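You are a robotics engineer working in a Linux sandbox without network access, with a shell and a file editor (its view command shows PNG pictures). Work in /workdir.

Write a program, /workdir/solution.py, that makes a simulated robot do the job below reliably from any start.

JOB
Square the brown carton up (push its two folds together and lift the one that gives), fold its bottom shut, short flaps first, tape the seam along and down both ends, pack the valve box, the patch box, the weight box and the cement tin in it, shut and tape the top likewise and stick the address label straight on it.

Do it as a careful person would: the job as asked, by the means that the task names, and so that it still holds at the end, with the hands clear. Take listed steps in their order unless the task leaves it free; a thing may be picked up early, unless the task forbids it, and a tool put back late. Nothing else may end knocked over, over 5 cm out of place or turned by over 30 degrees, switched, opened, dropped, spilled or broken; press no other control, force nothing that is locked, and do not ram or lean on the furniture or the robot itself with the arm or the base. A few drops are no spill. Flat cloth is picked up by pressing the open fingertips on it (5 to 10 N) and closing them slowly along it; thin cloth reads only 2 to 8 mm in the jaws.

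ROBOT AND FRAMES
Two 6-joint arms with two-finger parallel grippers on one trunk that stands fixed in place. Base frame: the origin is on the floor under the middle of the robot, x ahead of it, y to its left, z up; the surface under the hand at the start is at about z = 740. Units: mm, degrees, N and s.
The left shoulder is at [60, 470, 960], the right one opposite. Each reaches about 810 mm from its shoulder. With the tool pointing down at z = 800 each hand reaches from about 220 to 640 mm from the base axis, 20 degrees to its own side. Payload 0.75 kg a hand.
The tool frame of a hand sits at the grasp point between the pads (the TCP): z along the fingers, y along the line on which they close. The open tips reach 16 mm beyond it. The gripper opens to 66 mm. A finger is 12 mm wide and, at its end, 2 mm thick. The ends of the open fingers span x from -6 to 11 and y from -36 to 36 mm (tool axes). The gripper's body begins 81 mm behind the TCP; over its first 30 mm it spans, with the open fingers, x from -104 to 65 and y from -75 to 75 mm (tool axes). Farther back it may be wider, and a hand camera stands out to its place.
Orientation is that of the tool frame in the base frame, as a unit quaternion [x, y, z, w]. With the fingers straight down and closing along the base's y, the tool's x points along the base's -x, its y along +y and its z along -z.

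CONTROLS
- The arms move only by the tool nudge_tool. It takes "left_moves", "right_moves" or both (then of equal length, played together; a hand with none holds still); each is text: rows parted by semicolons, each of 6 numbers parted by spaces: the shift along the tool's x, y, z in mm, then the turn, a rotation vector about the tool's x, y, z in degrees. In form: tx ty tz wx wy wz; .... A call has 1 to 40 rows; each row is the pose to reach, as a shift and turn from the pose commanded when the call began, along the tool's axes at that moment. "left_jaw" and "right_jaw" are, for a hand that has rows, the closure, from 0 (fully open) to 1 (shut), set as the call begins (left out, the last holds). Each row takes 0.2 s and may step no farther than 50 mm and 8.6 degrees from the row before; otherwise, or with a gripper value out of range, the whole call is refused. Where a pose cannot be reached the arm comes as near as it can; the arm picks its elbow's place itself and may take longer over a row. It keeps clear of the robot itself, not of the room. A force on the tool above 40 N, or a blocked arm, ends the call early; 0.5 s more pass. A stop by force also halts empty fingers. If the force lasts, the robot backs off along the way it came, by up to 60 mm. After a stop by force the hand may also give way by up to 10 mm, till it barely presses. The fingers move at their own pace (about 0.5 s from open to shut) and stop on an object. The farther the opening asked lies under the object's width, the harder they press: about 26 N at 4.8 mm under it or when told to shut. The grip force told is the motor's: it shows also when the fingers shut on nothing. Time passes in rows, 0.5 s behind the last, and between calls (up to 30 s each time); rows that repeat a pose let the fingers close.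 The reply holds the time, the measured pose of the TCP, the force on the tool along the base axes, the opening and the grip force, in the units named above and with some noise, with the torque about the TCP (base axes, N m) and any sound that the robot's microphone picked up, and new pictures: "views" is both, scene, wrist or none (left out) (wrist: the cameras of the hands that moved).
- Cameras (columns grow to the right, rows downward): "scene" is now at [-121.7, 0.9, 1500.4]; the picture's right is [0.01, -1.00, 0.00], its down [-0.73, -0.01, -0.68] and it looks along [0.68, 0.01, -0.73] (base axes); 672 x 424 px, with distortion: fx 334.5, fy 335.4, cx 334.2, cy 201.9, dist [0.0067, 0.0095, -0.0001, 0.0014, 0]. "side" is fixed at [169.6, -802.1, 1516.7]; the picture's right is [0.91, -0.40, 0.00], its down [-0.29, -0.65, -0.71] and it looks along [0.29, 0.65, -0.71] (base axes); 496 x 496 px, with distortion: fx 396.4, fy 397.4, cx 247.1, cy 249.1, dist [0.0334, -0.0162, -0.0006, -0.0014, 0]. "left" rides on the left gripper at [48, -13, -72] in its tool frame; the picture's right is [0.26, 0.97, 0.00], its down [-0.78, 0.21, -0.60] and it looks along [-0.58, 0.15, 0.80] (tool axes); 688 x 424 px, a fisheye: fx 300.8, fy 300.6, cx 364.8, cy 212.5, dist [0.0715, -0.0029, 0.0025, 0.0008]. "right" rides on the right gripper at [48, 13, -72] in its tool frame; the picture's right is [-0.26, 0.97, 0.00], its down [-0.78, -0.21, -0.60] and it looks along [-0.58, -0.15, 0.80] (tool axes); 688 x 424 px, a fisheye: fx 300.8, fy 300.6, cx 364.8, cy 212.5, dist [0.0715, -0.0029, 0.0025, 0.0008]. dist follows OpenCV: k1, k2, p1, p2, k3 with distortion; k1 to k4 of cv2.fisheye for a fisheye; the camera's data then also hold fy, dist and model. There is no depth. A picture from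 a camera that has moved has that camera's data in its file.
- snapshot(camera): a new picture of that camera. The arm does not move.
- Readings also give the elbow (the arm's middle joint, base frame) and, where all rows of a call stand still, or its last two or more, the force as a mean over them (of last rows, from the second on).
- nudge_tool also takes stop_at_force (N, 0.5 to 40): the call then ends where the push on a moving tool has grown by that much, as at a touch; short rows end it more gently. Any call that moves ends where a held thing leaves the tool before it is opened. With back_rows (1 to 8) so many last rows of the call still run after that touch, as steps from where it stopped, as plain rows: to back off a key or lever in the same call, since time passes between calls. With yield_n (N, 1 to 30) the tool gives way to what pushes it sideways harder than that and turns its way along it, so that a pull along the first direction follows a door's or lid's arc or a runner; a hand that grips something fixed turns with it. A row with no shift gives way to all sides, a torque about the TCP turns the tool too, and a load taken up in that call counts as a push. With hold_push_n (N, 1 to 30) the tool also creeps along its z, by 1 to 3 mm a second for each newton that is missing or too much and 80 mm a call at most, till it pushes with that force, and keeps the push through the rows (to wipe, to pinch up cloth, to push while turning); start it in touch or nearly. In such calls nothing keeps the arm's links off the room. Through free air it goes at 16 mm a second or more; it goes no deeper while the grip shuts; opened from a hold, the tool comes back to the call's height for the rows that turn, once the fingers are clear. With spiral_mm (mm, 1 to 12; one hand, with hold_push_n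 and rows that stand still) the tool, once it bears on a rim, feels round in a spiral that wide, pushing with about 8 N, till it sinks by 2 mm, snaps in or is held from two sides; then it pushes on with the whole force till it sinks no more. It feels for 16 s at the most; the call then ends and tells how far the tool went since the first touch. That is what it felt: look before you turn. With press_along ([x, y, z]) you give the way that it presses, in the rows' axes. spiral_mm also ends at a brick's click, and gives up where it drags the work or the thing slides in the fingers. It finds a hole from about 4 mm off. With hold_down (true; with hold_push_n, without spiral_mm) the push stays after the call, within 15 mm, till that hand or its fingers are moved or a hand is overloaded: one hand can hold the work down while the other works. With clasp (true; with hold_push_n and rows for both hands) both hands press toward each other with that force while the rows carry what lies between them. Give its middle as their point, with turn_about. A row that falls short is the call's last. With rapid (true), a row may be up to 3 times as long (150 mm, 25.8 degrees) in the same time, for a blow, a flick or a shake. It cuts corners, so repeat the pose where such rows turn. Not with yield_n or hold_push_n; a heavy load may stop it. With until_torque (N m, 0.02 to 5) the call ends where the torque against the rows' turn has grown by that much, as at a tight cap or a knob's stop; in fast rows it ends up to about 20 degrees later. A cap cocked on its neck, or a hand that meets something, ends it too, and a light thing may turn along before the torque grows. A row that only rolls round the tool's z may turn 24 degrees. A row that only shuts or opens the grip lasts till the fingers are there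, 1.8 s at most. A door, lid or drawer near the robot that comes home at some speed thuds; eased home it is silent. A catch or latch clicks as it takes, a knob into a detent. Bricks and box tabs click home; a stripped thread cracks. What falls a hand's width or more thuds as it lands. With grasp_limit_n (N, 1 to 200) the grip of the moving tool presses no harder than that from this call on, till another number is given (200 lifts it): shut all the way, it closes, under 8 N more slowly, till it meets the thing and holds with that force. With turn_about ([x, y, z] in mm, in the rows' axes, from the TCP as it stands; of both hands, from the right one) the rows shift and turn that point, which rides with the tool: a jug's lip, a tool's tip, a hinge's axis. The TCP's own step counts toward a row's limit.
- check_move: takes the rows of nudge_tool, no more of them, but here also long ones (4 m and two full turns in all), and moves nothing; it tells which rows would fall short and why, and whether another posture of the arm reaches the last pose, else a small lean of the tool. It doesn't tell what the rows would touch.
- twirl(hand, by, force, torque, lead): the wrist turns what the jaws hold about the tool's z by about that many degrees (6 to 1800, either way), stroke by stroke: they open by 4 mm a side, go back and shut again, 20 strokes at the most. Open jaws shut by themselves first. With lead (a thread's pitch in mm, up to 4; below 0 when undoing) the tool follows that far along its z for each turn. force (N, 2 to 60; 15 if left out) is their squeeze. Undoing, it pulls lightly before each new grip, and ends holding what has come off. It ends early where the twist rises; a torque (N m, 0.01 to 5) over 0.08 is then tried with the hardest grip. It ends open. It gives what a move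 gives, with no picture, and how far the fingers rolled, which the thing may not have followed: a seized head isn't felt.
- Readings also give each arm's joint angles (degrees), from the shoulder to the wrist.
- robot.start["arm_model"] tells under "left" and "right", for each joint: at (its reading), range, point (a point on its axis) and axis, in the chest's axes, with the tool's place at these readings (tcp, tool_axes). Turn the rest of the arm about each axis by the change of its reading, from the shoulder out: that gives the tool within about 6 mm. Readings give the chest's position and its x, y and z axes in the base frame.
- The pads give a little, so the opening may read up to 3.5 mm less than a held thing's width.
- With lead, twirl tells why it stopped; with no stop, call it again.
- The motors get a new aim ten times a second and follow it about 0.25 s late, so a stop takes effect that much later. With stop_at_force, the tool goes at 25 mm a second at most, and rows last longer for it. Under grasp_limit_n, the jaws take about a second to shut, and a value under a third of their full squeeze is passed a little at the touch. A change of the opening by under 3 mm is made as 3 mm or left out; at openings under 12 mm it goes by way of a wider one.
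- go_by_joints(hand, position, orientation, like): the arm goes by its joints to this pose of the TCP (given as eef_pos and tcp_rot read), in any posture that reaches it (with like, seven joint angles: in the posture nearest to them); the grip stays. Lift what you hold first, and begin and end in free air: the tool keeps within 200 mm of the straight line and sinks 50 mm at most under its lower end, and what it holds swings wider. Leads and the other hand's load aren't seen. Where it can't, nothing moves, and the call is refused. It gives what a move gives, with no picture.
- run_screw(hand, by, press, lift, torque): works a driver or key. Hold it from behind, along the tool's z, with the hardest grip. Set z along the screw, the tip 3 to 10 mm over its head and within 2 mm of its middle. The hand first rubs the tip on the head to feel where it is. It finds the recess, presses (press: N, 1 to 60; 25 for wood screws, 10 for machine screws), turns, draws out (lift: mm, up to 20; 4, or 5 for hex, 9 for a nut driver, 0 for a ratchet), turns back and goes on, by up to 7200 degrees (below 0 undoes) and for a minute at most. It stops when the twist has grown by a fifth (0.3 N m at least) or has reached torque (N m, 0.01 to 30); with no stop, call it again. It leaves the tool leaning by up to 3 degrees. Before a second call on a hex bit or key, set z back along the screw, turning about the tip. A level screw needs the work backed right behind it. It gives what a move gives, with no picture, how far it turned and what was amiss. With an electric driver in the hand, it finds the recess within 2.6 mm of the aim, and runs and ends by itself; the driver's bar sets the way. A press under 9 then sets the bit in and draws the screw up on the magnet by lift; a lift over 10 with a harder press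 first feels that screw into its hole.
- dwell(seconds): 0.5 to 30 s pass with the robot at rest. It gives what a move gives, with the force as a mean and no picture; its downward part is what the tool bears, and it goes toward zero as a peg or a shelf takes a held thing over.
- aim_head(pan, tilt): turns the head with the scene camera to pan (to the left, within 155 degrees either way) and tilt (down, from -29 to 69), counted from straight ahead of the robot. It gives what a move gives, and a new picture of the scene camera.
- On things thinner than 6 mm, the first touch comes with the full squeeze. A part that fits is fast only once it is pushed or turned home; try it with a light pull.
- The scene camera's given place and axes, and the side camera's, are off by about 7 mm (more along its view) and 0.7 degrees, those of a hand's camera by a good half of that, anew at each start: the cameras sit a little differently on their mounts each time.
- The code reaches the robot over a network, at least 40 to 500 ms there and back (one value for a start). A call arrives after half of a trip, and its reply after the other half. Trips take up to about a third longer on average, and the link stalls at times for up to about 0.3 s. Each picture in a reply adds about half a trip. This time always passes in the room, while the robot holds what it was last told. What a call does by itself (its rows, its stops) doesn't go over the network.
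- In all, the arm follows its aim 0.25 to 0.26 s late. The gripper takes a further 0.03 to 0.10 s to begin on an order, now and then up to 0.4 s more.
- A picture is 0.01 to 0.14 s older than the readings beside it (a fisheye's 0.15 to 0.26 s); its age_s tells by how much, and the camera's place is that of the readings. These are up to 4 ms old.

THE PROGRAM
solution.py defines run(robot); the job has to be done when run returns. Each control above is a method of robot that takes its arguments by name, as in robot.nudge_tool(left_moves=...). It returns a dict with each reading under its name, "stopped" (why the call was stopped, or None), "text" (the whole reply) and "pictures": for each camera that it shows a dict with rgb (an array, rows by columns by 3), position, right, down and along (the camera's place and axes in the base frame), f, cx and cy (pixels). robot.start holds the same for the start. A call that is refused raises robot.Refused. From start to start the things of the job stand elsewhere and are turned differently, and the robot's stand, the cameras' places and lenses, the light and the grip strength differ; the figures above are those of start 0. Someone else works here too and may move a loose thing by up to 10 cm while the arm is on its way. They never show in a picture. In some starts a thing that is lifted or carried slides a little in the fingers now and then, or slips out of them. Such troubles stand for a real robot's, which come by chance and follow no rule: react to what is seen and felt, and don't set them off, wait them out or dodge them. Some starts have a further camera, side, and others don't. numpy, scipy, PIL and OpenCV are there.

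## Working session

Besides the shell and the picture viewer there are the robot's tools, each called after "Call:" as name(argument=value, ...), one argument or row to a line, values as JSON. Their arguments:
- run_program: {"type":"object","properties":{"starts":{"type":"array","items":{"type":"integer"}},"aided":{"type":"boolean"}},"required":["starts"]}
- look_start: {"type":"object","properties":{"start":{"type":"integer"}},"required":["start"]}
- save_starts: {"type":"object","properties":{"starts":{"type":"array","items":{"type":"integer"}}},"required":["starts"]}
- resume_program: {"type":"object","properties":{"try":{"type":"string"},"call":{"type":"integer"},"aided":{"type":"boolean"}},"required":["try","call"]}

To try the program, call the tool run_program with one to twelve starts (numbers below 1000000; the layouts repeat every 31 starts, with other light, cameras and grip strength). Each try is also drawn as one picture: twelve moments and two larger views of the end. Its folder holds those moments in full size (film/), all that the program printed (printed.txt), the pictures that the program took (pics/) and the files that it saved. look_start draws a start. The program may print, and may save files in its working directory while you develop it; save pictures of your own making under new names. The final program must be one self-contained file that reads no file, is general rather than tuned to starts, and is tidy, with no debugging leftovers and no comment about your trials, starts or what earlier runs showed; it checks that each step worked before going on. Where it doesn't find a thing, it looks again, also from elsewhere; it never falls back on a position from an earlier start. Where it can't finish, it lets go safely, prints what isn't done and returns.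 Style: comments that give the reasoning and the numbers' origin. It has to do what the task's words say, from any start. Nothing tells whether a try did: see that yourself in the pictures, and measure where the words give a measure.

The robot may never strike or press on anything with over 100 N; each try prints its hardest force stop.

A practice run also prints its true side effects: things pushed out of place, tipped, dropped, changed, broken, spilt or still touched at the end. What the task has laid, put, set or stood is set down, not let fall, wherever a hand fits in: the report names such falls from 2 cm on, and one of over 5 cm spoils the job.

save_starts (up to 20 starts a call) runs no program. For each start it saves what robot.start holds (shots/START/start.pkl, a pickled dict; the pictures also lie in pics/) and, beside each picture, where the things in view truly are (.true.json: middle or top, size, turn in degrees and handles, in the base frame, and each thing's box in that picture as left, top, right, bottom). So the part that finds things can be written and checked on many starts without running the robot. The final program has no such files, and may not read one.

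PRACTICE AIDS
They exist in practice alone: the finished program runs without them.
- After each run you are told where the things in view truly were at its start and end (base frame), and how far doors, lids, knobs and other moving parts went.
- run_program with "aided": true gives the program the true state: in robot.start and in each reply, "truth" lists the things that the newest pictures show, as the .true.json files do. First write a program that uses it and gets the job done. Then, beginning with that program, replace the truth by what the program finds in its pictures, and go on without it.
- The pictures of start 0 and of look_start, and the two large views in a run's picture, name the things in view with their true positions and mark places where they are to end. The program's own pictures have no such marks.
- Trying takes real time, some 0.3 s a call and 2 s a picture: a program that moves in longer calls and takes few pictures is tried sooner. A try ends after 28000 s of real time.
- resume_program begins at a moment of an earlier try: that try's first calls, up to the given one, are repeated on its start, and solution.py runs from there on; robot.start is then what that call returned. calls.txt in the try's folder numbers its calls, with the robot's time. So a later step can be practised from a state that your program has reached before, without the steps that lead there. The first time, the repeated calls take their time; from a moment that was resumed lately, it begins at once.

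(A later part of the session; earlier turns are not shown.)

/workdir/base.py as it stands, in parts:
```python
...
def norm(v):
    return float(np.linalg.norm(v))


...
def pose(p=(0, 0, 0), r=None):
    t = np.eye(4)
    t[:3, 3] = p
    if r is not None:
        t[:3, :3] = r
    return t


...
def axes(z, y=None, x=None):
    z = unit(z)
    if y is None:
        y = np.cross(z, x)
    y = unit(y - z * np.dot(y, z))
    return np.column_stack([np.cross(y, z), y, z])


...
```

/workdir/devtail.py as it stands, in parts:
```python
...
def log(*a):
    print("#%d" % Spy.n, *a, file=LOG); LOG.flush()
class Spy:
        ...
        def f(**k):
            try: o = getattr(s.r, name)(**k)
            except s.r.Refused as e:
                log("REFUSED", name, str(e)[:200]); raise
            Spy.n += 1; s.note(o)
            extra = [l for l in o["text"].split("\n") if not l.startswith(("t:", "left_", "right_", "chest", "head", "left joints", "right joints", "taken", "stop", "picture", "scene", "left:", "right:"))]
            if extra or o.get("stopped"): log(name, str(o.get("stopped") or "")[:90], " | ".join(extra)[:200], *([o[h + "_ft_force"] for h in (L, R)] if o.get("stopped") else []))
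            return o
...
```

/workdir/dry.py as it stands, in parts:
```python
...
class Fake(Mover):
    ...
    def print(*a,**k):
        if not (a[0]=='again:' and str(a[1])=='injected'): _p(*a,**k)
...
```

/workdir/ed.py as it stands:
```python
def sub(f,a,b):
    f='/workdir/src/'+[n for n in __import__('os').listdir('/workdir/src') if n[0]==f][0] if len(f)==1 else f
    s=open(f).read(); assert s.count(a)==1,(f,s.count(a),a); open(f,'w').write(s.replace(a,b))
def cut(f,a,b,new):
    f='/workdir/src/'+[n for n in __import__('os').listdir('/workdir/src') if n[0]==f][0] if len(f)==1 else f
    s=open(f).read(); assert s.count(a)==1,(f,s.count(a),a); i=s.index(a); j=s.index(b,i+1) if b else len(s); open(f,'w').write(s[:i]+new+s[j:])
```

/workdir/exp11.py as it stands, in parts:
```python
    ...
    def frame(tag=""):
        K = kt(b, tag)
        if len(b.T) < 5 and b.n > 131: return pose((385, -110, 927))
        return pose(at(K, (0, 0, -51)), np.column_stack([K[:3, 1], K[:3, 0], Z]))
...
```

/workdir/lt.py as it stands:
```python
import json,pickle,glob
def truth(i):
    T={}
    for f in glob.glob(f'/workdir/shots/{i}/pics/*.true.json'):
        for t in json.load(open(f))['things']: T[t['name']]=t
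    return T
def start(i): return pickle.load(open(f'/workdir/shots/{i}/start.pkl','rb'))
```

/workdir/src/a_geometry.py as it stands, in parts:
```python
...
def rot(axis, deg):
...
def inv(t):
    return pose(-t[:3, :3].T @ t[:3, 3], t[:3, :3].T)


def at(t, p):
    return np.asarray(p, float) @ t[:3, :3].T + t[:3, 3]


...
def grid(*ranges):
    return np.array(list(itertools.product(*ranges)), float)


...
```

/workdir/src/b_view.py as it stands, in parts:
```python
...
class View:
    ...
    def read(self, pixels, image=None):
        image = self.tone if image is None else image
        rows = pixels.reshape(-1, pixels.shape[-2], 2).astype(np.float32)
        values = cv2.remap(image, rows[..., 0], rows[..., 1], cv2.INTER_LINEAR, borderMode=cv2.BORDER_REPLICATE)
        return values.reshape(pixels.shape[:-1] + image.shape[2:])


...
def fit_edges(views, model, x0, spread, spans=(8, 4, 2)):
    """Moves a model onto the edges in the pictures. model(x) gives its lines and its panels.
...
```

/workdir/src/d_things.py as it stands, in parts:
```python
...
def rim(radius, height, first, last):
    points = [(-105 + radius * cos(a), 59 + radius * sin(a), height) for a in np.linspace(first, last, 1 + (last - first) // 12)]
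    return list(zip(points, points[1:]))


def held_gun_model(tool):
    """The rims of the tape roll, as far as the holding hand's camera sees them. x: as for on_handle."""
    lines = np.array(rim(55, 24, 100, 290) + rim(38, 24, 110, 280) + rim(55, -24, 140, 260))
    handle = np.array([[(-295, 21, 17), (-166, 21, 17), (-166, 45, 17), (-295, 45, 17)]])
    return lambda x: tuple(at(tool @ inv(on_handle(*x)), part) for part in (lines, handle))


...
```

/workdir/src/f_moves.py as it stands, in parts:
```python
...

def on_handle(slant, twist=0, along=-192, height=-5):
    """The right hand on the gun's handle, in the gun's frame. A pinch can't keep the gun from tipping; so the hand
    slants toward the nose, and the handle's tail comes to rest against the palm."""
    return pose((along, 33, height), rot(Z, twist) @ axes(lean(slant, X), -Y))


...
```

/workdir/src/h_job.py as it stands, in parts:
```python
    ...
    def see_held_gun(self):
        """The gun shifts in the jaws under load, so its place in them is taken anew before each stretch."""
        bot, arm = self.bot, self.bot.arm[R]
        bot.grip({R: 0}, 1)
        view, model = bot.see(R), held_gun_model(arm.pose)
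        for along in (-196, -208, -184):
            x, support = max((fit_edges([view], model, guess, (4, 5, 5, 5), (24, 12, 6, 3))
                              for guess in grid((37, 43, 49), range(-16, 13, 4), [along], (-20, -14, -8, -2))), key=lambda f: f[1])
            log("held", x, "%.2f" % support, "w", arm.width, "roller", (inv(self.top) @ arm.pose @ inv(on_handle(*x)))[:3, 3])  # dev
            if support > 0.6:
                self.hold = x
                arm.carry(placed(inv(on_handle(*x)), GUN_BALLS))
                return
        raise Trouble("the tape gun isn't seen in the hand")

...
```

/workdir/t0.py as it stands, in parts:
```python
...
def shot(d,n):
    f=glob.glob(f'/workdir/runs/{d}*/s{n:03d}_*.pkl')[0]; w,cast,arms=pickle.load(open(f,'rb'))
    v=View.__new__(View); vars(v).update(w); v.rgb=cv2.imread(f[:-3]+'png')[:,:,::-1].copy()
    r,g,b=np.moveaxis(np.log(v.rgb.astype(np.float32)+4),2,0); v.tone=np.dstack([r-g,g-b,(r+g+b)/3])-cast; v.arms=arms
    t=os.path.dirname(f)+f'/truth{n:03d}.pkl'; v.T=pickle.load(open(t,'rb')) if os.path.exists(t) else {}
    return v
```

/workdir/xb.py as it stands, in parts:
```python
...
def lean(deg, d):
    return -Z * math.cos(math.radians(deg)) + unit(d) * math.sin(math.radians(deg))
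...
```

View /workdir/v/a.png

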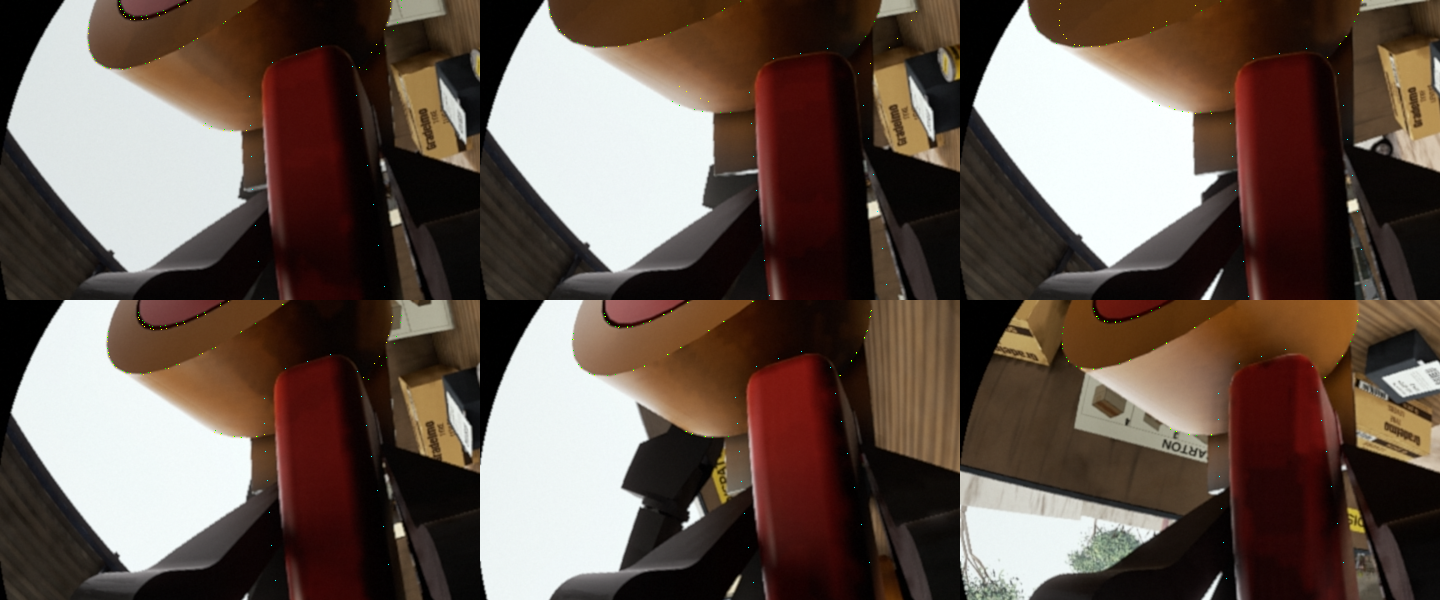

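```bash
cd /workdir; cat > t35.py <<'E'
exec(open('t0.py').read())
import re
def H5(slant,twist,along,height,tx=0):
    return pose((along,33,height), axes(lean(slant,X),-Y)@rot(Z,-twist)@rot(X,tx))
def model5(tool):
    lines = np.array(rim(55, 24, 100, 290) + rim(38, 24, 110, 280) + rim(55, -24, 140, 260))
    handle = np.array([[(-295, 21, 17), (-166, 21, 17), (-166, 45, 17), (-295, 45, 17)]])
    return lambda x: tuple(at(tool @ inv(H5(*x)), part) for part in (lines, handle))
for d in sorted(glob.glob('runs/106_*'))+['runs/104_start2','runs/104_start4']:
    rows=re.findall(r'#(\d+) held \[(.*?)\] (\S+) w (\S+)',open(d+'/log.txt').read())
    seen=set()
    for n,x,s,w in rows[:: max(1,len(rows)//7)]+[r for r in rows if float(r[3])>22.2 or float(r[2])<0.62]:
        if n in seen: continue
        seen.add(n); v=shot(d[5:],int(n)); m5=model5(v.arms[R]); x=np.array(x.split(),float)
        y,t=max((fit_edges([v],m5,g,(4,5,5,5),(24,12,6,3)) for g in grid((37,43,49),range(-8,13,4),[-196],(-16,-8))),key=lambda f:f[1])
        z,u=fit_edges([v],m5,(*y,0),(4,5,5,5,0.3),(6,3,3))
        r=lambda H:inv(H)[:3,3]
        print(d[5:],n,w,x,s,'| z',y,'%.2f'%t,r(H5(*y))-r(on_handle(*x)),'| 5',z,'%.2f'%u,r(H5(*z))-r(on_handle(*x)))
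E
time python3 t35.py | sed 's/  */ /g'
```

```text
106_start0 248 21.8 [ 49.8 -1.2 -194. -9.6] 0.83 | z [ 49.5 -1.1 -193.6 -10. ] 0.81 [ 1. 1.6 -1.8] | 5 [ 49.5 -1. -193.7 -9.9 -0.2] 0.82 [ 0.8 1.3 -1.4]
106_start0 252 21.8 [ 50.2 -1.4 -193.7 -10.3] 0.77 | z [ 49.8 -1.5 -193.3 -10.8] 0.68 [ 1.5 1.3 -2.1] | 5 [ 49.9 -1.4 -193.4 -10.7 -0.2] 0.72 [ 1.1 1. -1.6]
106_start0 256 21.8 [ 50.2 -1.2 -193.9 -9.9] 0.71 | z [ 49.6 -1.3 -193.8 -10. ] 0.79 [ 1.8 1.1 -2. ] | 5 [ 49.6 -1.2 -193.8 -10. -0. ] 0.79 [ 1.7 1.1 -2. ]
106_start0 266 22.0 [ 50.5 -1.9 -194.6 -10.2] 0.82 | z [ 50.2 -2.1 -194. -11.5] 0.67 [ 1.9 1.6 -2.8] | 5 [ 50.1 -1.9 -194.1 -10.9 -0.3] 0.71 [ 1.6 1.4 -2.3]
106_start0 284 21.8 [ 49.6 -1.7 -195.5 -10.3] 0.83 | z [ 49. -1.6 -195. -10.9] 0.63 [ 1.9 2. -2.9] | 5 [ 49.1 -1.6 -195.3 -10.6 -0.3] 0.70 [ 1.7 1.3 -2.1]
106_start0 297 22.0 [ 49.8 -0.5 -195.1 -10.3] 0.85 | z [ 49.6 -0.5 -195.1 -10.4] 0.81 [ 0.7 0.6 -0.8] | 5 [ 49.7 -0.4 -195.1 -10.4 -0.1] 0.83 [ 0.4 0.5 -0.5]
106_start0 521 21.8 [ 48.8 -1.1 -193.7 -11.5] 0.80 | z [ 48.4 -1.1 -193.5 -11.8] 0.79 [ 1.3 1.2 -1.8] | 5 [ 48.4 -1. -193.6 -11.7 -0.1] 0.81 [ 1.2 1. -1.5]
106_start0 525 21.8 [ 49.1 -1.8 -194.1 -12.2] 0.82 | z [ 48.3 -1.6 -193.6 -12.6] 0.67 [ 2.1 2.2 -3.2] | 5 [ 48.6 -1.6 -193.8 -12.6 -0.3] 0.71 [ 1.5 1.6 -2.2]
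106_start0 529 21.8 [ 48.7 -1.2 -194. -11.8] 0.78 | z [ 48.2 -1.2 -193.9 -12. ] 0.86 [ 1.6 1.1 -1.9] | 5 [ 48.2 -1.2 -193.9 -11.9 -0.1] 0.87 [ 1.4 0.9 -1.7]
106_start0 538 21.8 [ 49.5 -2.2 -194.8 -11.4] 0.81 | z [ 48.7 -1.9 -194. -12.2] 0.68 [ 2.3 2.9 -3.9] | 5 [ 48.8 -1.8 -194. -12.1 -0.3] 0.73 [ 1.9 2.6 -3.3]
106_start0 555 21.8 [ 48.4 -1.8 -195.7 -11.5] 0.81 | z [ 47.8 -1.4 -194.8 -12.2] 0.73 [ 1.5 2.7 -3.3] | 5 [ 47.9 -1.4 -194.9 -12.1 -0.2] 0.77 [ 1.2 2.3 -2.7]
106_start0 569 22.0 [ 48.4 -0.4 -194. -12.1] 0.84 | z [ 48.3 -0.4 -193.9 -12.2] 0.82 [ 0.3 0.5 -0.5] | 5 [ 48.4 -0.3 -194. -12.2 -0.1] 0.83 [ 0.2 0.3 -0.3]
106_start1 196 21.8 [ 46.6 -0.2 -195.1 -13.5] 0.77 | z [ 46.6 -0.2 -195.1 -13.6] 0.77 [ 0.1 0.2 -0.1] | 5 [ 46.6 -0.2 -195.1 -13.6 -0. ] 0.77 [ 0.1 0.2 -0.2]
106_start1 200 21.8 [ 46.9 -0.5 -195.8 -15.3] 0.79 | z [ 46.7 -0.5 -195.6 -15.5] 0.75 [ 0.5 0.4 -0.9] | 5 [ 46.8 -0.5 -195.7 -15.5 -0.1] 0.75 [ 0.4 0.2 -0.7]
106_start1 204 21.8 [ 46.8 -0.7 -195.9 -15.3] 0.79 | z [ 46.6 -0.7 -195.7 -15.5] 0.81 [ 0.7 0.7 -1.2] | 5 [ 46.5 -0.7 -195.7 -15.5 -0. ] 0.81 [ 0.7 0.7 -1.2]
106_start1 214 21.8 [ 46.9 -0.8 -195.4 -14.9] 0.84 | z [ 46.8 -0.8 -195.2 -15.3] 0.83 [ 0.6 0.7 -1.1] | 5 [ 46.8 -0.8 -195.3 -15.3 -0.1] 0.83 [ 0.6 0.6 -0.9]
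106_start1 231 21.8 [ 45.9 -0.4 -196.1 -14.8] 0.76 | z [ 45.9 -0.5 -196.1 -15. ] 0.76 [ 0.3 0.1 -0.4] | 5 [ 45.9 -0.5 -196. -15. -0. ] 0.76 [ 0.3 0.1 -0.4]
106_start1 243 21.8 [ 45.6 1.2 -196.1 -15.7] 0.72 | z [ 45.6 1.2 -196.4 -15. ] 0.90 [-0.6 -1. 1.3] | 5 [ 45.6 1.2 -196.4 -14.9 -0. ] 0.90 [-0.6 -1. 1.3]
106_start1 513 21.8 [ 47. -0.2 -193.3 -12.8] 0.85 | z [ 47. -0.2 -193.1 -12.9] 0.83 [ 0.1 0.2 -0.5] | 5 [ 46.9 -0.2 -193.2 -12.8 -0.1] 0.83 [ 0.2 0.1 -0.4]
106_start1 517 21.8 [ 48.7 -0.7 -195.6 -12.2] 0.77 | z [ 48.4 -0.7 -195.4 -12.5] 0.70 [ 0.8 0.7 -1.3] | 5 [ 48.5 -0.6 -195.4 -12.3 -0.2] 0.72 [ 0.6 0.5 -1. ]
106_start1 521 21.8 [ 48.4 -0.2 -194.3 -12. ] 0.79 | z [ 48.3 -0.2 -194.3 -12.1] 0.80 [ 0.3 0.2 -0.3] | 5 [ 48.2 -0.1 -194.2 -12.1 -0. ] 0.80 [ 0.4 0.3 -0.5]
106_start1 531 21.7 [ 44.7 0.9 -198. -16.3] 0.54 | z [ 43.7 1.3 -198.3 -14.2] 0.55 [ 0.6 0.3 -0.6] | 5 [ 43.5 1.4 -198.4 -13.8 -0.1] 0.57 [ 0.8 0.4 -0.7]
106_start1 547 21.7 [ 49.5 4.1 -196. -16.9] 0.62 | z [ 50.6 1.6 -200.7 -14.7] 0.58 [ -0.6 -10.2 9.9] | 5 [ 50.6 1.5 -200.8 -14.6 0. ] 0.59 [ -0.4 -10.2 9.9]
106_start1 556 22.4 [ 48.8 6.3 -196.8 -15.5] 0.67 | z [ 47.7 7.2 -198.9 -12.6] 0.64 [-0.1 -3.8 4.4] | 5 [ 48. 7. -199. -13.1 0. ] 0.64 [-0.4 -4.1 4.9]
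106_start22 259 21.8 [ 49.8 -0.8 -195.1 -9.8] 0.79 | z [ 49.4 -0.7 -194.7 -10.1] 0.71 [ 1.1 1. -1.7] | 5 [ 49.6 -0.7 -194.8 -10. -0.2] 0.75 [ 0.7 0.6 -1.1]
106_start22 263 21.8 [ 50. -0.6 -195.8 -10.2] 0.73 | z [ 49.8 -0.7 -195.6 -10.5] 0.66 [ 0.7 0.4 -1. ] | 5 [ 49.9 -0.6 -195.7 -10.4 -0.2] 0.69 [ 0.3 0.2 -0.5]
106_start22 267 21.8 [ 49.9 -0.5 -196. -10. ] 0.78 | z [ 49.7 -0.5 -195.9 -10.1] 0.75 [ 0.6 0.5 -0.8] | 5 [ 49.8 -0.5 -196. -10. -0.1] 0.74 [ 0.5 0.3 -0.5]
106_start22 276 21.8 [ 50.2 -0.6 -195.6 -10.1] 0.81 | z [ 50.1 -0.6 -195.3 -10.4] 0.69 [ 0.5 0.6 -0.9] | 5 [ 50.2 -0.5 -195.5 -10.2 -0.3] 0.75 [ 0.2 0.2 -0.4]
106_start22 295 21.8 [ 48.9 -1.2 -195.7 -9.6] 0.73 | z [ 48.3 -1.2 -195.4 -10. ] 0.58 [ 1.7 1.3 -2.4] | 5 [ 48.4 -1.1 -195.6 -9.8 -0.3] 0.62 [ 1.4 0.9 -1.8]
106_start22 307 21.8 [ 48.9 0.3 -195.6 -9.9] 0.77 | z [ 49. 0.4 -195.6 -9.8] 0.83 [-0.4 -0.1 0.4] | 5 [ 49. 0.4 -195.6 -9.7 -0.1] 0.83 [-0.5 -0.1 0.6]
106_start22 537 21.8 [ 49.8 -0.9 -195.2 -9.7] 0.77 | z [ 49.5 -0.9 -194.7 -10.1] 0.67 [ 1. 1. -1.8] | 5 [ 49.5 -0.8 -194.9 -9.9 -0.2] 0.69 [ 0.8 0.7 -1.3]
106_start22 541 21.8 [ 50. -0.6 -195.4 -10. ] 0.73 | z [ 49.7 -0.5 -195.2 -10.1] 0.67 [ 0.8 0.8 -1.2] | 5 [ 49.9 -0.4 -195.3 -10.1 -0.2] 0.70 [ 0.2 0.5 -0.5]
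106_start22 545 21.8 [ 50. -0.5 -194.9 -10.1] 0.76 | z [ 49.5 -0.6 -194.8 -10.1] 0.79 [ 1.3 0.4 -1.5] | 5 [ 49.6 -0.5 -194.9 -10.1 -0.1] 0.78 [ 1.1 0.3 -1.1]
106_start22 553 21.8 [ 50.4 -1.2 -195. -10. ] 0.77 | z [ 49.7 -1.2 -194.6 -10.3] 0.61 [ 2. 1.4 -2.7] | 5 [ 50. -1. -194.7 -10.2 -0.4] 0.64 [ 1.1 0.9 -1.5]
106_start22 574 21.8 [ 48.6 -0.8 -195.6 -9.3] 0.75 | z [ 48.4 -0.7 -195.2 -9.6] 0.68 [ 0.6 1.2 -1.4] | 5 [ 48.5 -0.6 -195.3 -9.5 -0.2] 0.71 [ 0.3 0.9 -0.9]
106_start22 586 22.0 [ 48.7 -0.3 -195.3 -9.6] 0.81 | z [ 48.5 -0.2 -195.1 -9.7] 0.77 [ 0.3 0.6 -0.7] | 5 [ 48.7 -0.1 -195.2 -9.6 -0.2] 0.80 [-0. 0.3 -0.1]
106_start24 271 21.9 [ 51.2 -1.4 -194.7 -7. ] 0.86 | z [ 50.8 -1.1 -193.8 -7.8] 0.74 [ 1.2 2.2 -2.7] | 5 [ 50.9 -1.1 -194.1 -7.6 -0.2] 0.78 [ 1. 1.6 -2.1]
106_start24 324 21.6 [ 51.5 0.4 -200.6 -2.9] 0.90 | z [ 51.7 0.3 -200.8 -2.8] 0.88 [-0.5 -0.8 0.9] | 5 [ 51.7 0.2 -200.8 -2.8 0.1] 0.90 [-0.3 -0.6 0.7]
106_start24 397 21.6 [ 53.8 -0.2 -196.9 -1.1] 0.82 | z [ 41. 7.4 -191.8 -15.4] 0.26 [ 32.1 20.5 -44.2] | 5 [ 39.8 7.9 -191.2 -16.3 -0. ] 0.22 [ 34.1 21.9 -48.4]
106_start24 475 21.6 [ 54.5 -1.1 -199.5 -3.2] 0.90 | z [ 54. -1. -198.8 -3.7] 0.68 [ 1.6 1.7 -2.4] | 5 [ 54.2 -1. -199.2 -3.4 -0.3] 0.81 [ 1. 0.9 -1.3]
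106_start24 564 21.6 [ 51.7 0. -195.1 -5.9] 0.78 | z [ 51.9 -0.2 -195.3 -6. ] 0.80 [-0.2 -0.4 0.5] | 5 [ 51.8 -0.2 -195.2 -6.1 0.2] 0.81 [ 0. -0.1 0.1]
106_start24 663 21.9 [ 50.9 0.1 -194. -7.4] 0.75 | z [ 51. -0.1 -194.2 -7.4] 0.75 [-0.2 -0.5 0.5] | 5 [ 50.9 -0.1 -194.1 -7.4 0.2] 0.79 [ 0.2 -0. -0. ]
106_start24 760 21.6 [ 51. -1.4 -197.1 -6.2] 0.84 | z [ 50.8 -1.1 -196.1 -7.1] 0.77 [ 0.8 2.4 -2.5] | 5 [ 50.8 -1.1 -196.2 -7. -0.1] 0.79 [ 0.7 2.1 -2.2]
106_start24 810 21.6 [ 50.7 0.3 -196.3 -6.9] 0.92 | z [ 50.8 0.3 -196.5 -6.8] 0.88 [-0.4 -0.4 0.6] | 5 [ 50.8 0.2 -196.4 -6.9 0.1] 0.90 [-0.2 -0.1 0.3]
106_start5 284 21.7 [ 51.2 -0.6 -195.2 -7. ] 0.83 | z [ 50.9 -0.4 -194.8 -7.3] 0.75 [ 0.6 1.1 -1.3] | 5 [ 51.1 -0.4 -195. -7.1 -0.2] 0.79 [ 0.3 0.7 -0.7]
106_start5 288 21.7 [ 51.7 0.2 -194.1 -5.4] 0.84 | z [ 51.9 0.2 -194.2 -5.4] 0.82 [-0.4 -0.3 0.6] | 5 [ 51.8 0.2 -194.2 -5.4 0.1] 0.83 [-0.2 -0.1 0.3]
106_start5 292 21.7 [ 51.7 0.1 -195. -5.5] 0.84 | z [ 51.8 0.1 -195. -5.5] 0.85 [-0.3 -0.1 0.3] | 5 [ 51.8 0.1 -194.9 -5.5 0. ] 0.83 [-0.4 -0.1 0.3]
106_start5 300 21.7 [ 51.9 -0.4 -193.4 -5.3] 0.85 | z [ 51.6 -0.3 -193.2 -5.5] 0.77 [ 0.7 0.7 -1. ] | 5 [ 51.8 -0.2 -193.3 -5.5 -0.2] 0.83 [ 0.3 0.3 -0.5]
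106_start5 320 21.7 [ 51. -0.1 -197.3 -4.8] 0.79 | z [ 51. -0.1 -197.2 -4.8] 0.78 [ 0.1 0.1 -0.2] | 5 [ 51. -0.1 -197.3 -4.8 -0.1] 0.78 [-0. 0. -0.]
106_start5 333 21.8 [ 51.7 2.9 -197.8 -7.5] 0.69 | z [ 52.4 0.8 -201.8 -5.3] 0.88 [-0.4 -8.2 7.5] | 5 [ 52.3 0.8 -201.8 -5.3 0.1] 0.89 [-0.2 -8.1 7.5]
106_start5 560 21.8 [ 51.3 -0.8 -194.5 -6.7] 0.84 | z [ 51. -0.5 -193.9 -7.1] 0.73 [ 0.7 1.5 -1.7] | 5 [ 51.2 -0.4 -194. -7. -0.2] 0.78 [ 0.3 1.2 -1.1]
106_start5 564 21.8 [ 51.7 0.2 -193.5 -5.1] 0.85 | z [ 51.8 0.1 -193.6 -5.1] 0.84 [-0.3 -0.4 0.4] | 5 [ 51.8 0.1 -193.5 -5.2 0.1] 0.84 [-0.1 -0.2 0.2]
106_start5 568 21.8 [ 51.5 0.2 -193.4 -5.5] 0.82 | z [ 51.6 0.2 -193.5 -5.4] 0.82 [-0.2 -0.3 0.3] | 5 [ 51.6 0.2 -193.4 -5.5 0.1] 0.83 [-0.2 -0.2 0.2]
106_start5 577 21.7 [ 51.8 -0.2 -197.7 -5.5] 0.80 | z [ 51.7 -0.1 -197.5 -5.6] 0.76 [ 0.1 0.4 -0.5] | 5 [ 51.8 -0. -197.6 -5.5 -0.2] 0.81 [-0.2 0.1 0. ]
106_start5 597 21.8 [ 50.8 -0.2 -198.9 -5. ] 0.81 | z [ 50.7 -0.1 -198.6 -5.1] 0.79 [ 0.1 0.6 -0.5] | 5 [ 50.8 0. -198.8 -5. -0.2] 0.83 [-0.2 0.2 -0. ]
106_start5 611 21.8 [ 51.2 0.7 -198.1 -5.2] 0.84 | z [ 51.5 0.8 -198.3 -5. ] 0.85 [-1. -0.7 1.3] | 5 [ 51.4 0.7 -198.3 -5. 0.1] 0.87 [-0.8 -0.5 1. ]
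106_start8 215 21.8 [ 47.1 -0.8 -195.9 -12.6] 0.86 | z [ 46.8 -0.6 -195.6 -12.9] 0.80 [ 0.7 1.1 -1.5] | 5 [ 47. -0.6 -195.6 -12.9 -0.1] 0.81 [ 0.4 0.8 -1. ]
106_start8 252 21.8 [ 46.2 -0.6 -197.6 -12.9] 0.77 | z [ 45.8 -0.6 -197.6 -13. ] 0.72 [ 1. 0.5 -1.3] | 5 [ 45.9 -0.5 -197.5 -13. -0.1] 0.74 [ 0.8 0.4 -1.1]
106_start8 328 21.8 [ 42.9 2.4 -197.5 -17.4] 0.78 | z [ 43.2 0.7 -200.2 -15.8] 0.69 [ 1. -6.3 4.8] | 5 [ 43.2 0.7 -200.3 -15.7 -0.1] 0.69 [ 1. -6.5 5. ]
106_start8 385 21.8 [ 47.5 -0.4 -195.7 -12.2] 0.86 | z [ 47.2 -0.3 -195.6 -12.3] 0.81 [ 0.7 0.5 -1. ] | 5 [ 47.4 -0.3 -195.5 -12.4 -0.1] 0.81 [ 0.2 0.3 -0.5]
106_start8 423 21.8 [ 47.5 -1.1 -196.7 -12.4] 0.75 | z [ 47.1 -0.9 -196.4 -12.6] 0.67 [ 1.1 1.6 -1.9] | 5 [ 47.2 -0.8 -196.4 -12.6 -0.2] 0.69 [ 0.8 1.3 -1.5]
106_start8 482 21.8 [ 47.5 -0.8 -194.2 -12. ] 0.86 | z [ 47.2 -0.7 -194.1 -12.2] 0.80 [ 0.9 0.9 -1.3] | 5 [ 47.4 -0.7 -194.1 -12.2 -0.2] 0.82 [ 0.5 0.7 -0.8]
106_start8 519 21.8 [ 47. -1.1 -202.4 -12.4] 0.78 | z [ 46.6 -0.8 -201.7 -12.8] 0.69 [ 0.8 1.8 -2.1] | 5 [ 46.6 -0.9 -202.1 -12.6 -0.1] 0.71 [ 0.9 1.2 -1.7]
106_start8 344 22.1 [ 43.5 4.7 -201.5 -22.2] 0.51 | z [ 35.2 10.3 -196.3 -19.2] 0.51 [ 3.9 13.6 -22.8] | 5 [ 35.1 10.3 -196.3 -19.1 -0.1] 0.55 [ 3.9 13.7 -22.9]
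106_start8 445 22.8 [ 41.5 9.1 -195.7 -15. ] 0.54 | z [ 47.5 6.3 -196.9 -14.1] 0.84 [-11.9 -14.9 22.2] | 5 [ 47.4 6.3 -196.8 -14.1 0.1] 0.87 [-11.7 -14.6 21.9]
106_start8 544 24.8 [ 43.9 8. -197.2 -23.8] 0.41 | z [ 46.4 9.2 -199.6 -20.4] 0.42 [-8.8 -3.2 15.5] | 5 [ 46.2 9.4 -199.1 -21.7 -0. ] 0.51 [-7.8 -2.4 13.5]
104_start2 232 21.8 [ 50.6 -0.8 -195. -7.6] 0.82 | z [ 50.2 -0.6 -194.6 -7.9] 0.74 [ 1. 1.4 -1.7] | 5 [ 50.4 -0.5 -194.6 -7.9 -0.1] 0.76 [ 0.6 1.2 -1.3]
104_start2 240 21.8 [ 50.6 0.3 -196.4 -7.5] 0.84 | z [ 50.8 0.2 -196.5 -7.4] 0.82 [-0.5 -0.6 0.8] | 5 [ 50.8 0.2 -196.5 -7.5 0.1] 0.84 [-0.3 -0.4 0.5]
104_start2 263 21.6 [ 49.6 -0.8 -195.1 -6.7] 0.79 | z [ 49.1 -0.7 -194.8 -6.8] 0.72 [ 1.2 1.2 -1.7] | 5 [ 49.4 -0.6 -194.9 -6.8 -0.2] 0.73 [ 0.6 0.8 -1. ]
104_start2 583 21.6 [ 51.2 -1.2 -196.6 -5.9] 0.85 | z [ 50.7 -1. -195.9 -6.3] 0.71 [ 1.4 2. -2.5] | 5 [ 50.8 -0.9 -196. -6.4 -0.2] 0.71 [ 1. 1.7 -2. ]
104_start2 591 21.6 [ 51.2 0.3 -196.7 -6.7] 0.81 | z [ 51.5 0.2 -196.9 -6.7] 0.82 [-0.5 -0.7 0.9] | 5 [ 51.3 0.1 -196.9 -6.7 0.1] 0.81 [-0.1 -0.4 0.4]
104_start2 623 22.1 [ 41.6 -4.4 -198.6 -18.7] 0.47 | z [ 35.6 -3.6 -201.1 -15.2] 0.62 [ 11.6 4.5 -14.4] | 5 [ 33.8 -4.3 -203.5 -13. 0.1] 0.54 [ 15.8 2.3 -16.7]
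104_start2 632 21.6 [ 35.8 -1.2 -205.8 -12.8] 0.74 | z [ 38.6 0. -201.4 -17. ] 0.51 [-6.9 4.4 1.9] | 5 [ 37.7 -0.1 -202.1 -16.2 -0. ] 0.53 [-5.1 4.1 0.5]
104_start2 691 21.8 [ 50.8 -0.7 -194.9 -7.2] 0.84 | z [ 50.5 -0.6 -194.4 -7.5] 0.78 [ 0.7 1. -1.4] | 5 [ 50.7 -0.6 -194.6 -7.4 -0.2] 0.81 [ 0.5 0.6 -0.9]
104_start4 224 21.8 [ 53. -1.8 -199.3 -4.9] 0.81 | z [ 52.4 -1.5 -198. -5.9] 0.68 [ 1.9 2.9 -3.7] | 5 [ 52.4 -1.6 -198.5 -5.6 -0.2] 0.71 [ 1.9 2.2 -3. ]
104_start4 228 21.8 [ 53.1 -0.7 -199.7 -4.7] 0.78 | z [ 52.9 -0.8 -199.5 -4.9] 0.85 [ 0.9 0.6 -1.1] | 5 [ 52.9 -0.8 -199.5 -4.9 -0.1] 0.84 [ 0.7 0.5 -0.8]
104_start4 232 21.8 [ 53.3 -0.9 -199.5 -5. ] 0.75 | z [ 52.8 -1. -199.4 -5. ] 0.83 [ 1.6 1.1 -1.5] | 5 [ 52.9 -0.9 -199.5 -5. -0. ] 0.83 [ 1.3 1. -1.3]
104_start4 241 21.8 [ 53.4 -1.3 -202.7 -4.9] 0.82 | z [ 52.7 -1.2 -202.2 -5.2] 0.73 [ 2.1 1.9 -2.6] | 5 [ 52.9 -1.2 -202.5 -5.1 -0.2] 0.78 [ 1.6 1.4 -1.8]
104_start4 259 21.8 [ 53. -0.1 -206. -4.3] 0.86 | z [ 53.1 -0.2 -206. -4.4] 0.87 [-0. -0.1 0. ] | 5 [ 53.1 -0.3 -206.1 -4.4 0. ] 0.89 [-0. -0.2 0.2]
104_start4 271 21.8 [ 53.2 0.6 -205.2 -4.9] 0.87 | z [ 51.5 1.5 -203.1 -5.5] 0.68 [ 3.2 1.3 -5.6] | 5 [ 53.5 0.3 -205.6 -4.8 0.2] 0.89 [-0.6 -0.8 1.2]
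104_start4 534 21.8 [ 55.2 -1.8 -200.4 -0.5] 0.86 | z [ 54.9 -1.3 -198.6 -2.1] 0.72 [ 1.4 3.6 -3.8] | 5 [ 55. -1.4 -198.8 -1.9 -0.1] 0.76 [ 0.9 3.3 -3.1]
104_start4 538 21.8 [ 55.3 -0.7 -200.1 -0.4] 0.76 | z [ 55.2 -0.8 -200. -0.6] 0.80 [ 0.8 0.7 -0.8] | 5 [ 55.1 -0.8 -200.1 -0.5 -0.1] 0.81 [ 0.8 0.6 -0.6]
104_start4 542 21.8 [ 54.8 -0.8 -201. -1. ] 0.80 | z [ 54.6 -1. -200.8 -1.3] 0.80 [ 0.9 0.8 -1. ] | 5 [ 54.8 -0.9 -201. -1.2 -0.1] 0.83 [ 0.4 0.5 -0.3]
104_start4 551 21.8 [ 55.9 -1.6 -199.3 -1.2] 0.88 | z [ 55.7 -1.2 -197.7 -2.4] 0.75 [ 0.9 3.2 -3.1] | 5 [ 55.6 -1.5 -198.8 -1.7 -0.4] 0.74 [ 1.2 1.6 -1.7]
104_start4 568 21.8 [ 55.5 -0.6 -199.8 -0.7] 0.79 | z [ 44.8 14.4 -192.9 -6.7] 0.35 [ 14.9 36.3 -33.4] | 5 [ 44.7 14.4 -192.7 -7. 0. ] 0.33 [ 15.2 36.3 -33.9]
104_start4 582 21.8 [ 55.5 0.8 -199.5 -0.7] 0.88 | z [ 53.9 1.6 -196.9 -2.2] 0.55 [ 3.4 0.5 -5.8] | 5 [ 55.7 0.3 -200.1 -0.5 0.3] 0.85 [-0.4 -1.2 1.2]
real	0m29.785s
user	0m29.771s
sys	0m0.184s
```

```bash
cd /workdir; cat > e5.py <<'E'
from ed import *
sub('f','''def on_handle(slant, twist=0, along=-192, height=-5):
    """The right hand on the gun's handle, in the gun's frame. A pinch can't keep the gun from tipping; so the hand
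    slants toward the nose, and the handle's tail comes to rest against the palm."""
    return pose((along, 33, height), rot(Z, twist) @ axes(lean(slant, X), -Y))''','''def on_handle(slant, twist=0, along=-192, height=-5, roll=0):
    """The right hand on the gun's handle, in the gun's frame. A pinch can't keep the gun from tipping; so the hand
    slants toward the nose, and the handle's tail comes to rest against the palm. Overloaded, it rolls round the fingers."""
    return pose((along, 33, height), rot(Z, twist) @ axes(lean(slant, X), -Y) @ rot(Z, -roll))''')
sub('h','''            x, support = max((fit_edges([view], model, guess, (4, 5, 5, 5), (24, 12, 6, 3))
                              for guess in grid((37, 43, 49), range(-16, 13, 4), [along], (-20, -14, -8, -2))), key=lambda f: f[1])''',
'''            x, support = max((fit_edges([view], model, guess, (4, 0.7, 5, 5, 5), (24, 12, 6, 3))
                              for guess in grid((37, 43, 49, 55), [0], [along], (-20, -14, -8, -2), range(-8, 13, 4))), key=lambda f: f[1])''')
E
python3 e5.py; cat > t35.py <<'E'
exec(open('t0.py').read())
import re
out=[]
for d in sorted(glob.glob('runs/106_*'))+['runs/104_start2','runs/104_start4','runs/108_start8']:
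    rows=re.findall(r'#(\d+) held \[(.*?)\] (\S+) w (\S+)',open(d+'/log.txt').read())
    seen=set()
    for n,x,s,w in rows[:: max(1,len(rows)//7)]+[r for r in rows if float(r[3])>22.2 or float(r[2])<0.62]:
        if n in seen: continue
        seen.add(n); v=shot(d[5:],int(n)); m=held_gun_model(v.arms[R]); x=np.array(x.split(),float)
        for along in (-196,-208,-184):
            y,t=max((fit_edges([v],m,g,(4,.7,5,5,5),(24,12,6,3)) for g in grid((37, 43, 49, 55), [0], [along], (-20, -14, -8, -2), range(-8, 13, 4))),key=lambda f:f[1])
            if t>0.6: break
        r=lambda H:inv(H)[:3,3]
        dd=r(on_handle(*y))-r(on_handle(*x)); out.append((float(s),t,*dd))
        if t<0.7 or float(s)<0.7 or norm(dd)>4: print(d[5:],n,w,x,s,'|',along,y,'%.2f'%t,dd)
out=np.array(out); print(np.median(out,0)*[100,100,1,1,1],len(out))
E
time python3 t35.py | sed 's/  */ /g'
```

```text
106_start1 531 21.7 [ 44.7 0.9 -198. -16.3] 0.54 | -196 [ 51.1 -0.3 -205.7 -12.4 -0.7] 0.75 [-12.5 -5.7 25. ]
106_start1 547 21.7 [ 49.5 4.1 -196. -16.9] 0.62 | -208 [ 48.6 -0.4 -205.8 -11.9 0.2] 0.81 [ 6.7 -15. 10.8]
106_start1 556 22.4 [ 48.8 6.3 -196.8 -15.5] 0.67 | -196 [ 47.7 -0.2 -198.8 -12.7 7.5] 0.64 [-0.2 -3.7 4.2]
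106_start22 295 21.8 [ 48.9 -1.2 -195.7 -9.6] 0.73 | -196 [ 48.6 -0.8 -195.7 -9.6 -0.4] 0.68 [ 0.9 0.5 -1. ]
106_start5 333 21.8 [ 51.7 2.9 -197.8 -7.5] 0.69 | -196 [ 52.3 0.1 -201.8 -5.3 0.7] 0.89 [-0.1 -8. 7.2]
106_start8 328 21.8 [ 42.9 2.4 -197.5 -17.4] 0.78 | -196 [ 43.3 -0.4 -200.3 -15.7 1. ] 0.72 [ 0.6 -6.7 5.5]
106_start8 344 22.1 [ 43.5 4.7 -201.5 -22.2] 0.51 | -196 [ 39.3 0. -199.5 -21.4 6.2] 0.60 [ 4.3 1.6 -10.4]
106_start8 445 22.8 [ 41.5 9.1 -195.7 -15. ] 0.54 | -196 [ 47.4 0.3 -196.8 -14.2 6. ] 0.89 [-11.6 -14.5 21.7]
106_start8 544 24.8 [ 43.9 8. -197.2 -23.8] 0.41 | -208 [ 53.9 0.1 -210.2 -14.9 8.4] 0.61 [-24.3 -7.2 45.9]
104_start2 623 22.1 [ 41.6 -4.4 -198.6 -18.7] 0.47 | -196 [ 34.1 0.5 -202.7 -13.6 -4.4] 0.62 [ 15. 3.6 -16.9]
104_start2 632 21.6 [ 35.8 -1.2 -205.8 -12.8] 0.74 | -208 [ 34.6 0. -206.1 -12.2 -1. ] 0.73 [ 2.1 1.4 -3.4]
108_start8 236 21.8 [ 47.8 -1.7 -197.1 -15.5] 0.73 | -196 [ 46.8 -0.2 -197.2 -15.5 -1.4] 0.83 [ 2.5 1.7 -3. ]
108_start8 266 22.8 [ 48. 2.3 -207. -10.4] 0.46 | -196 [ 38. -0. -195.4 -15. 8. ] 0.77 [ 11.8 14.1 -37.3]
108_start8 273 22.8 [ 48.3 2.3 -207.2 -10.5] 0.47 | -196 [ 37.8 -0. -195.3 -15.1 8.1] 0.74 [ 12.6 14.3 -38.7]
[79.5 82.3 0.4 0.3 -0.4] 94
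real	1m31.266s
user	1m31.241s
sys	0m0.163s
```

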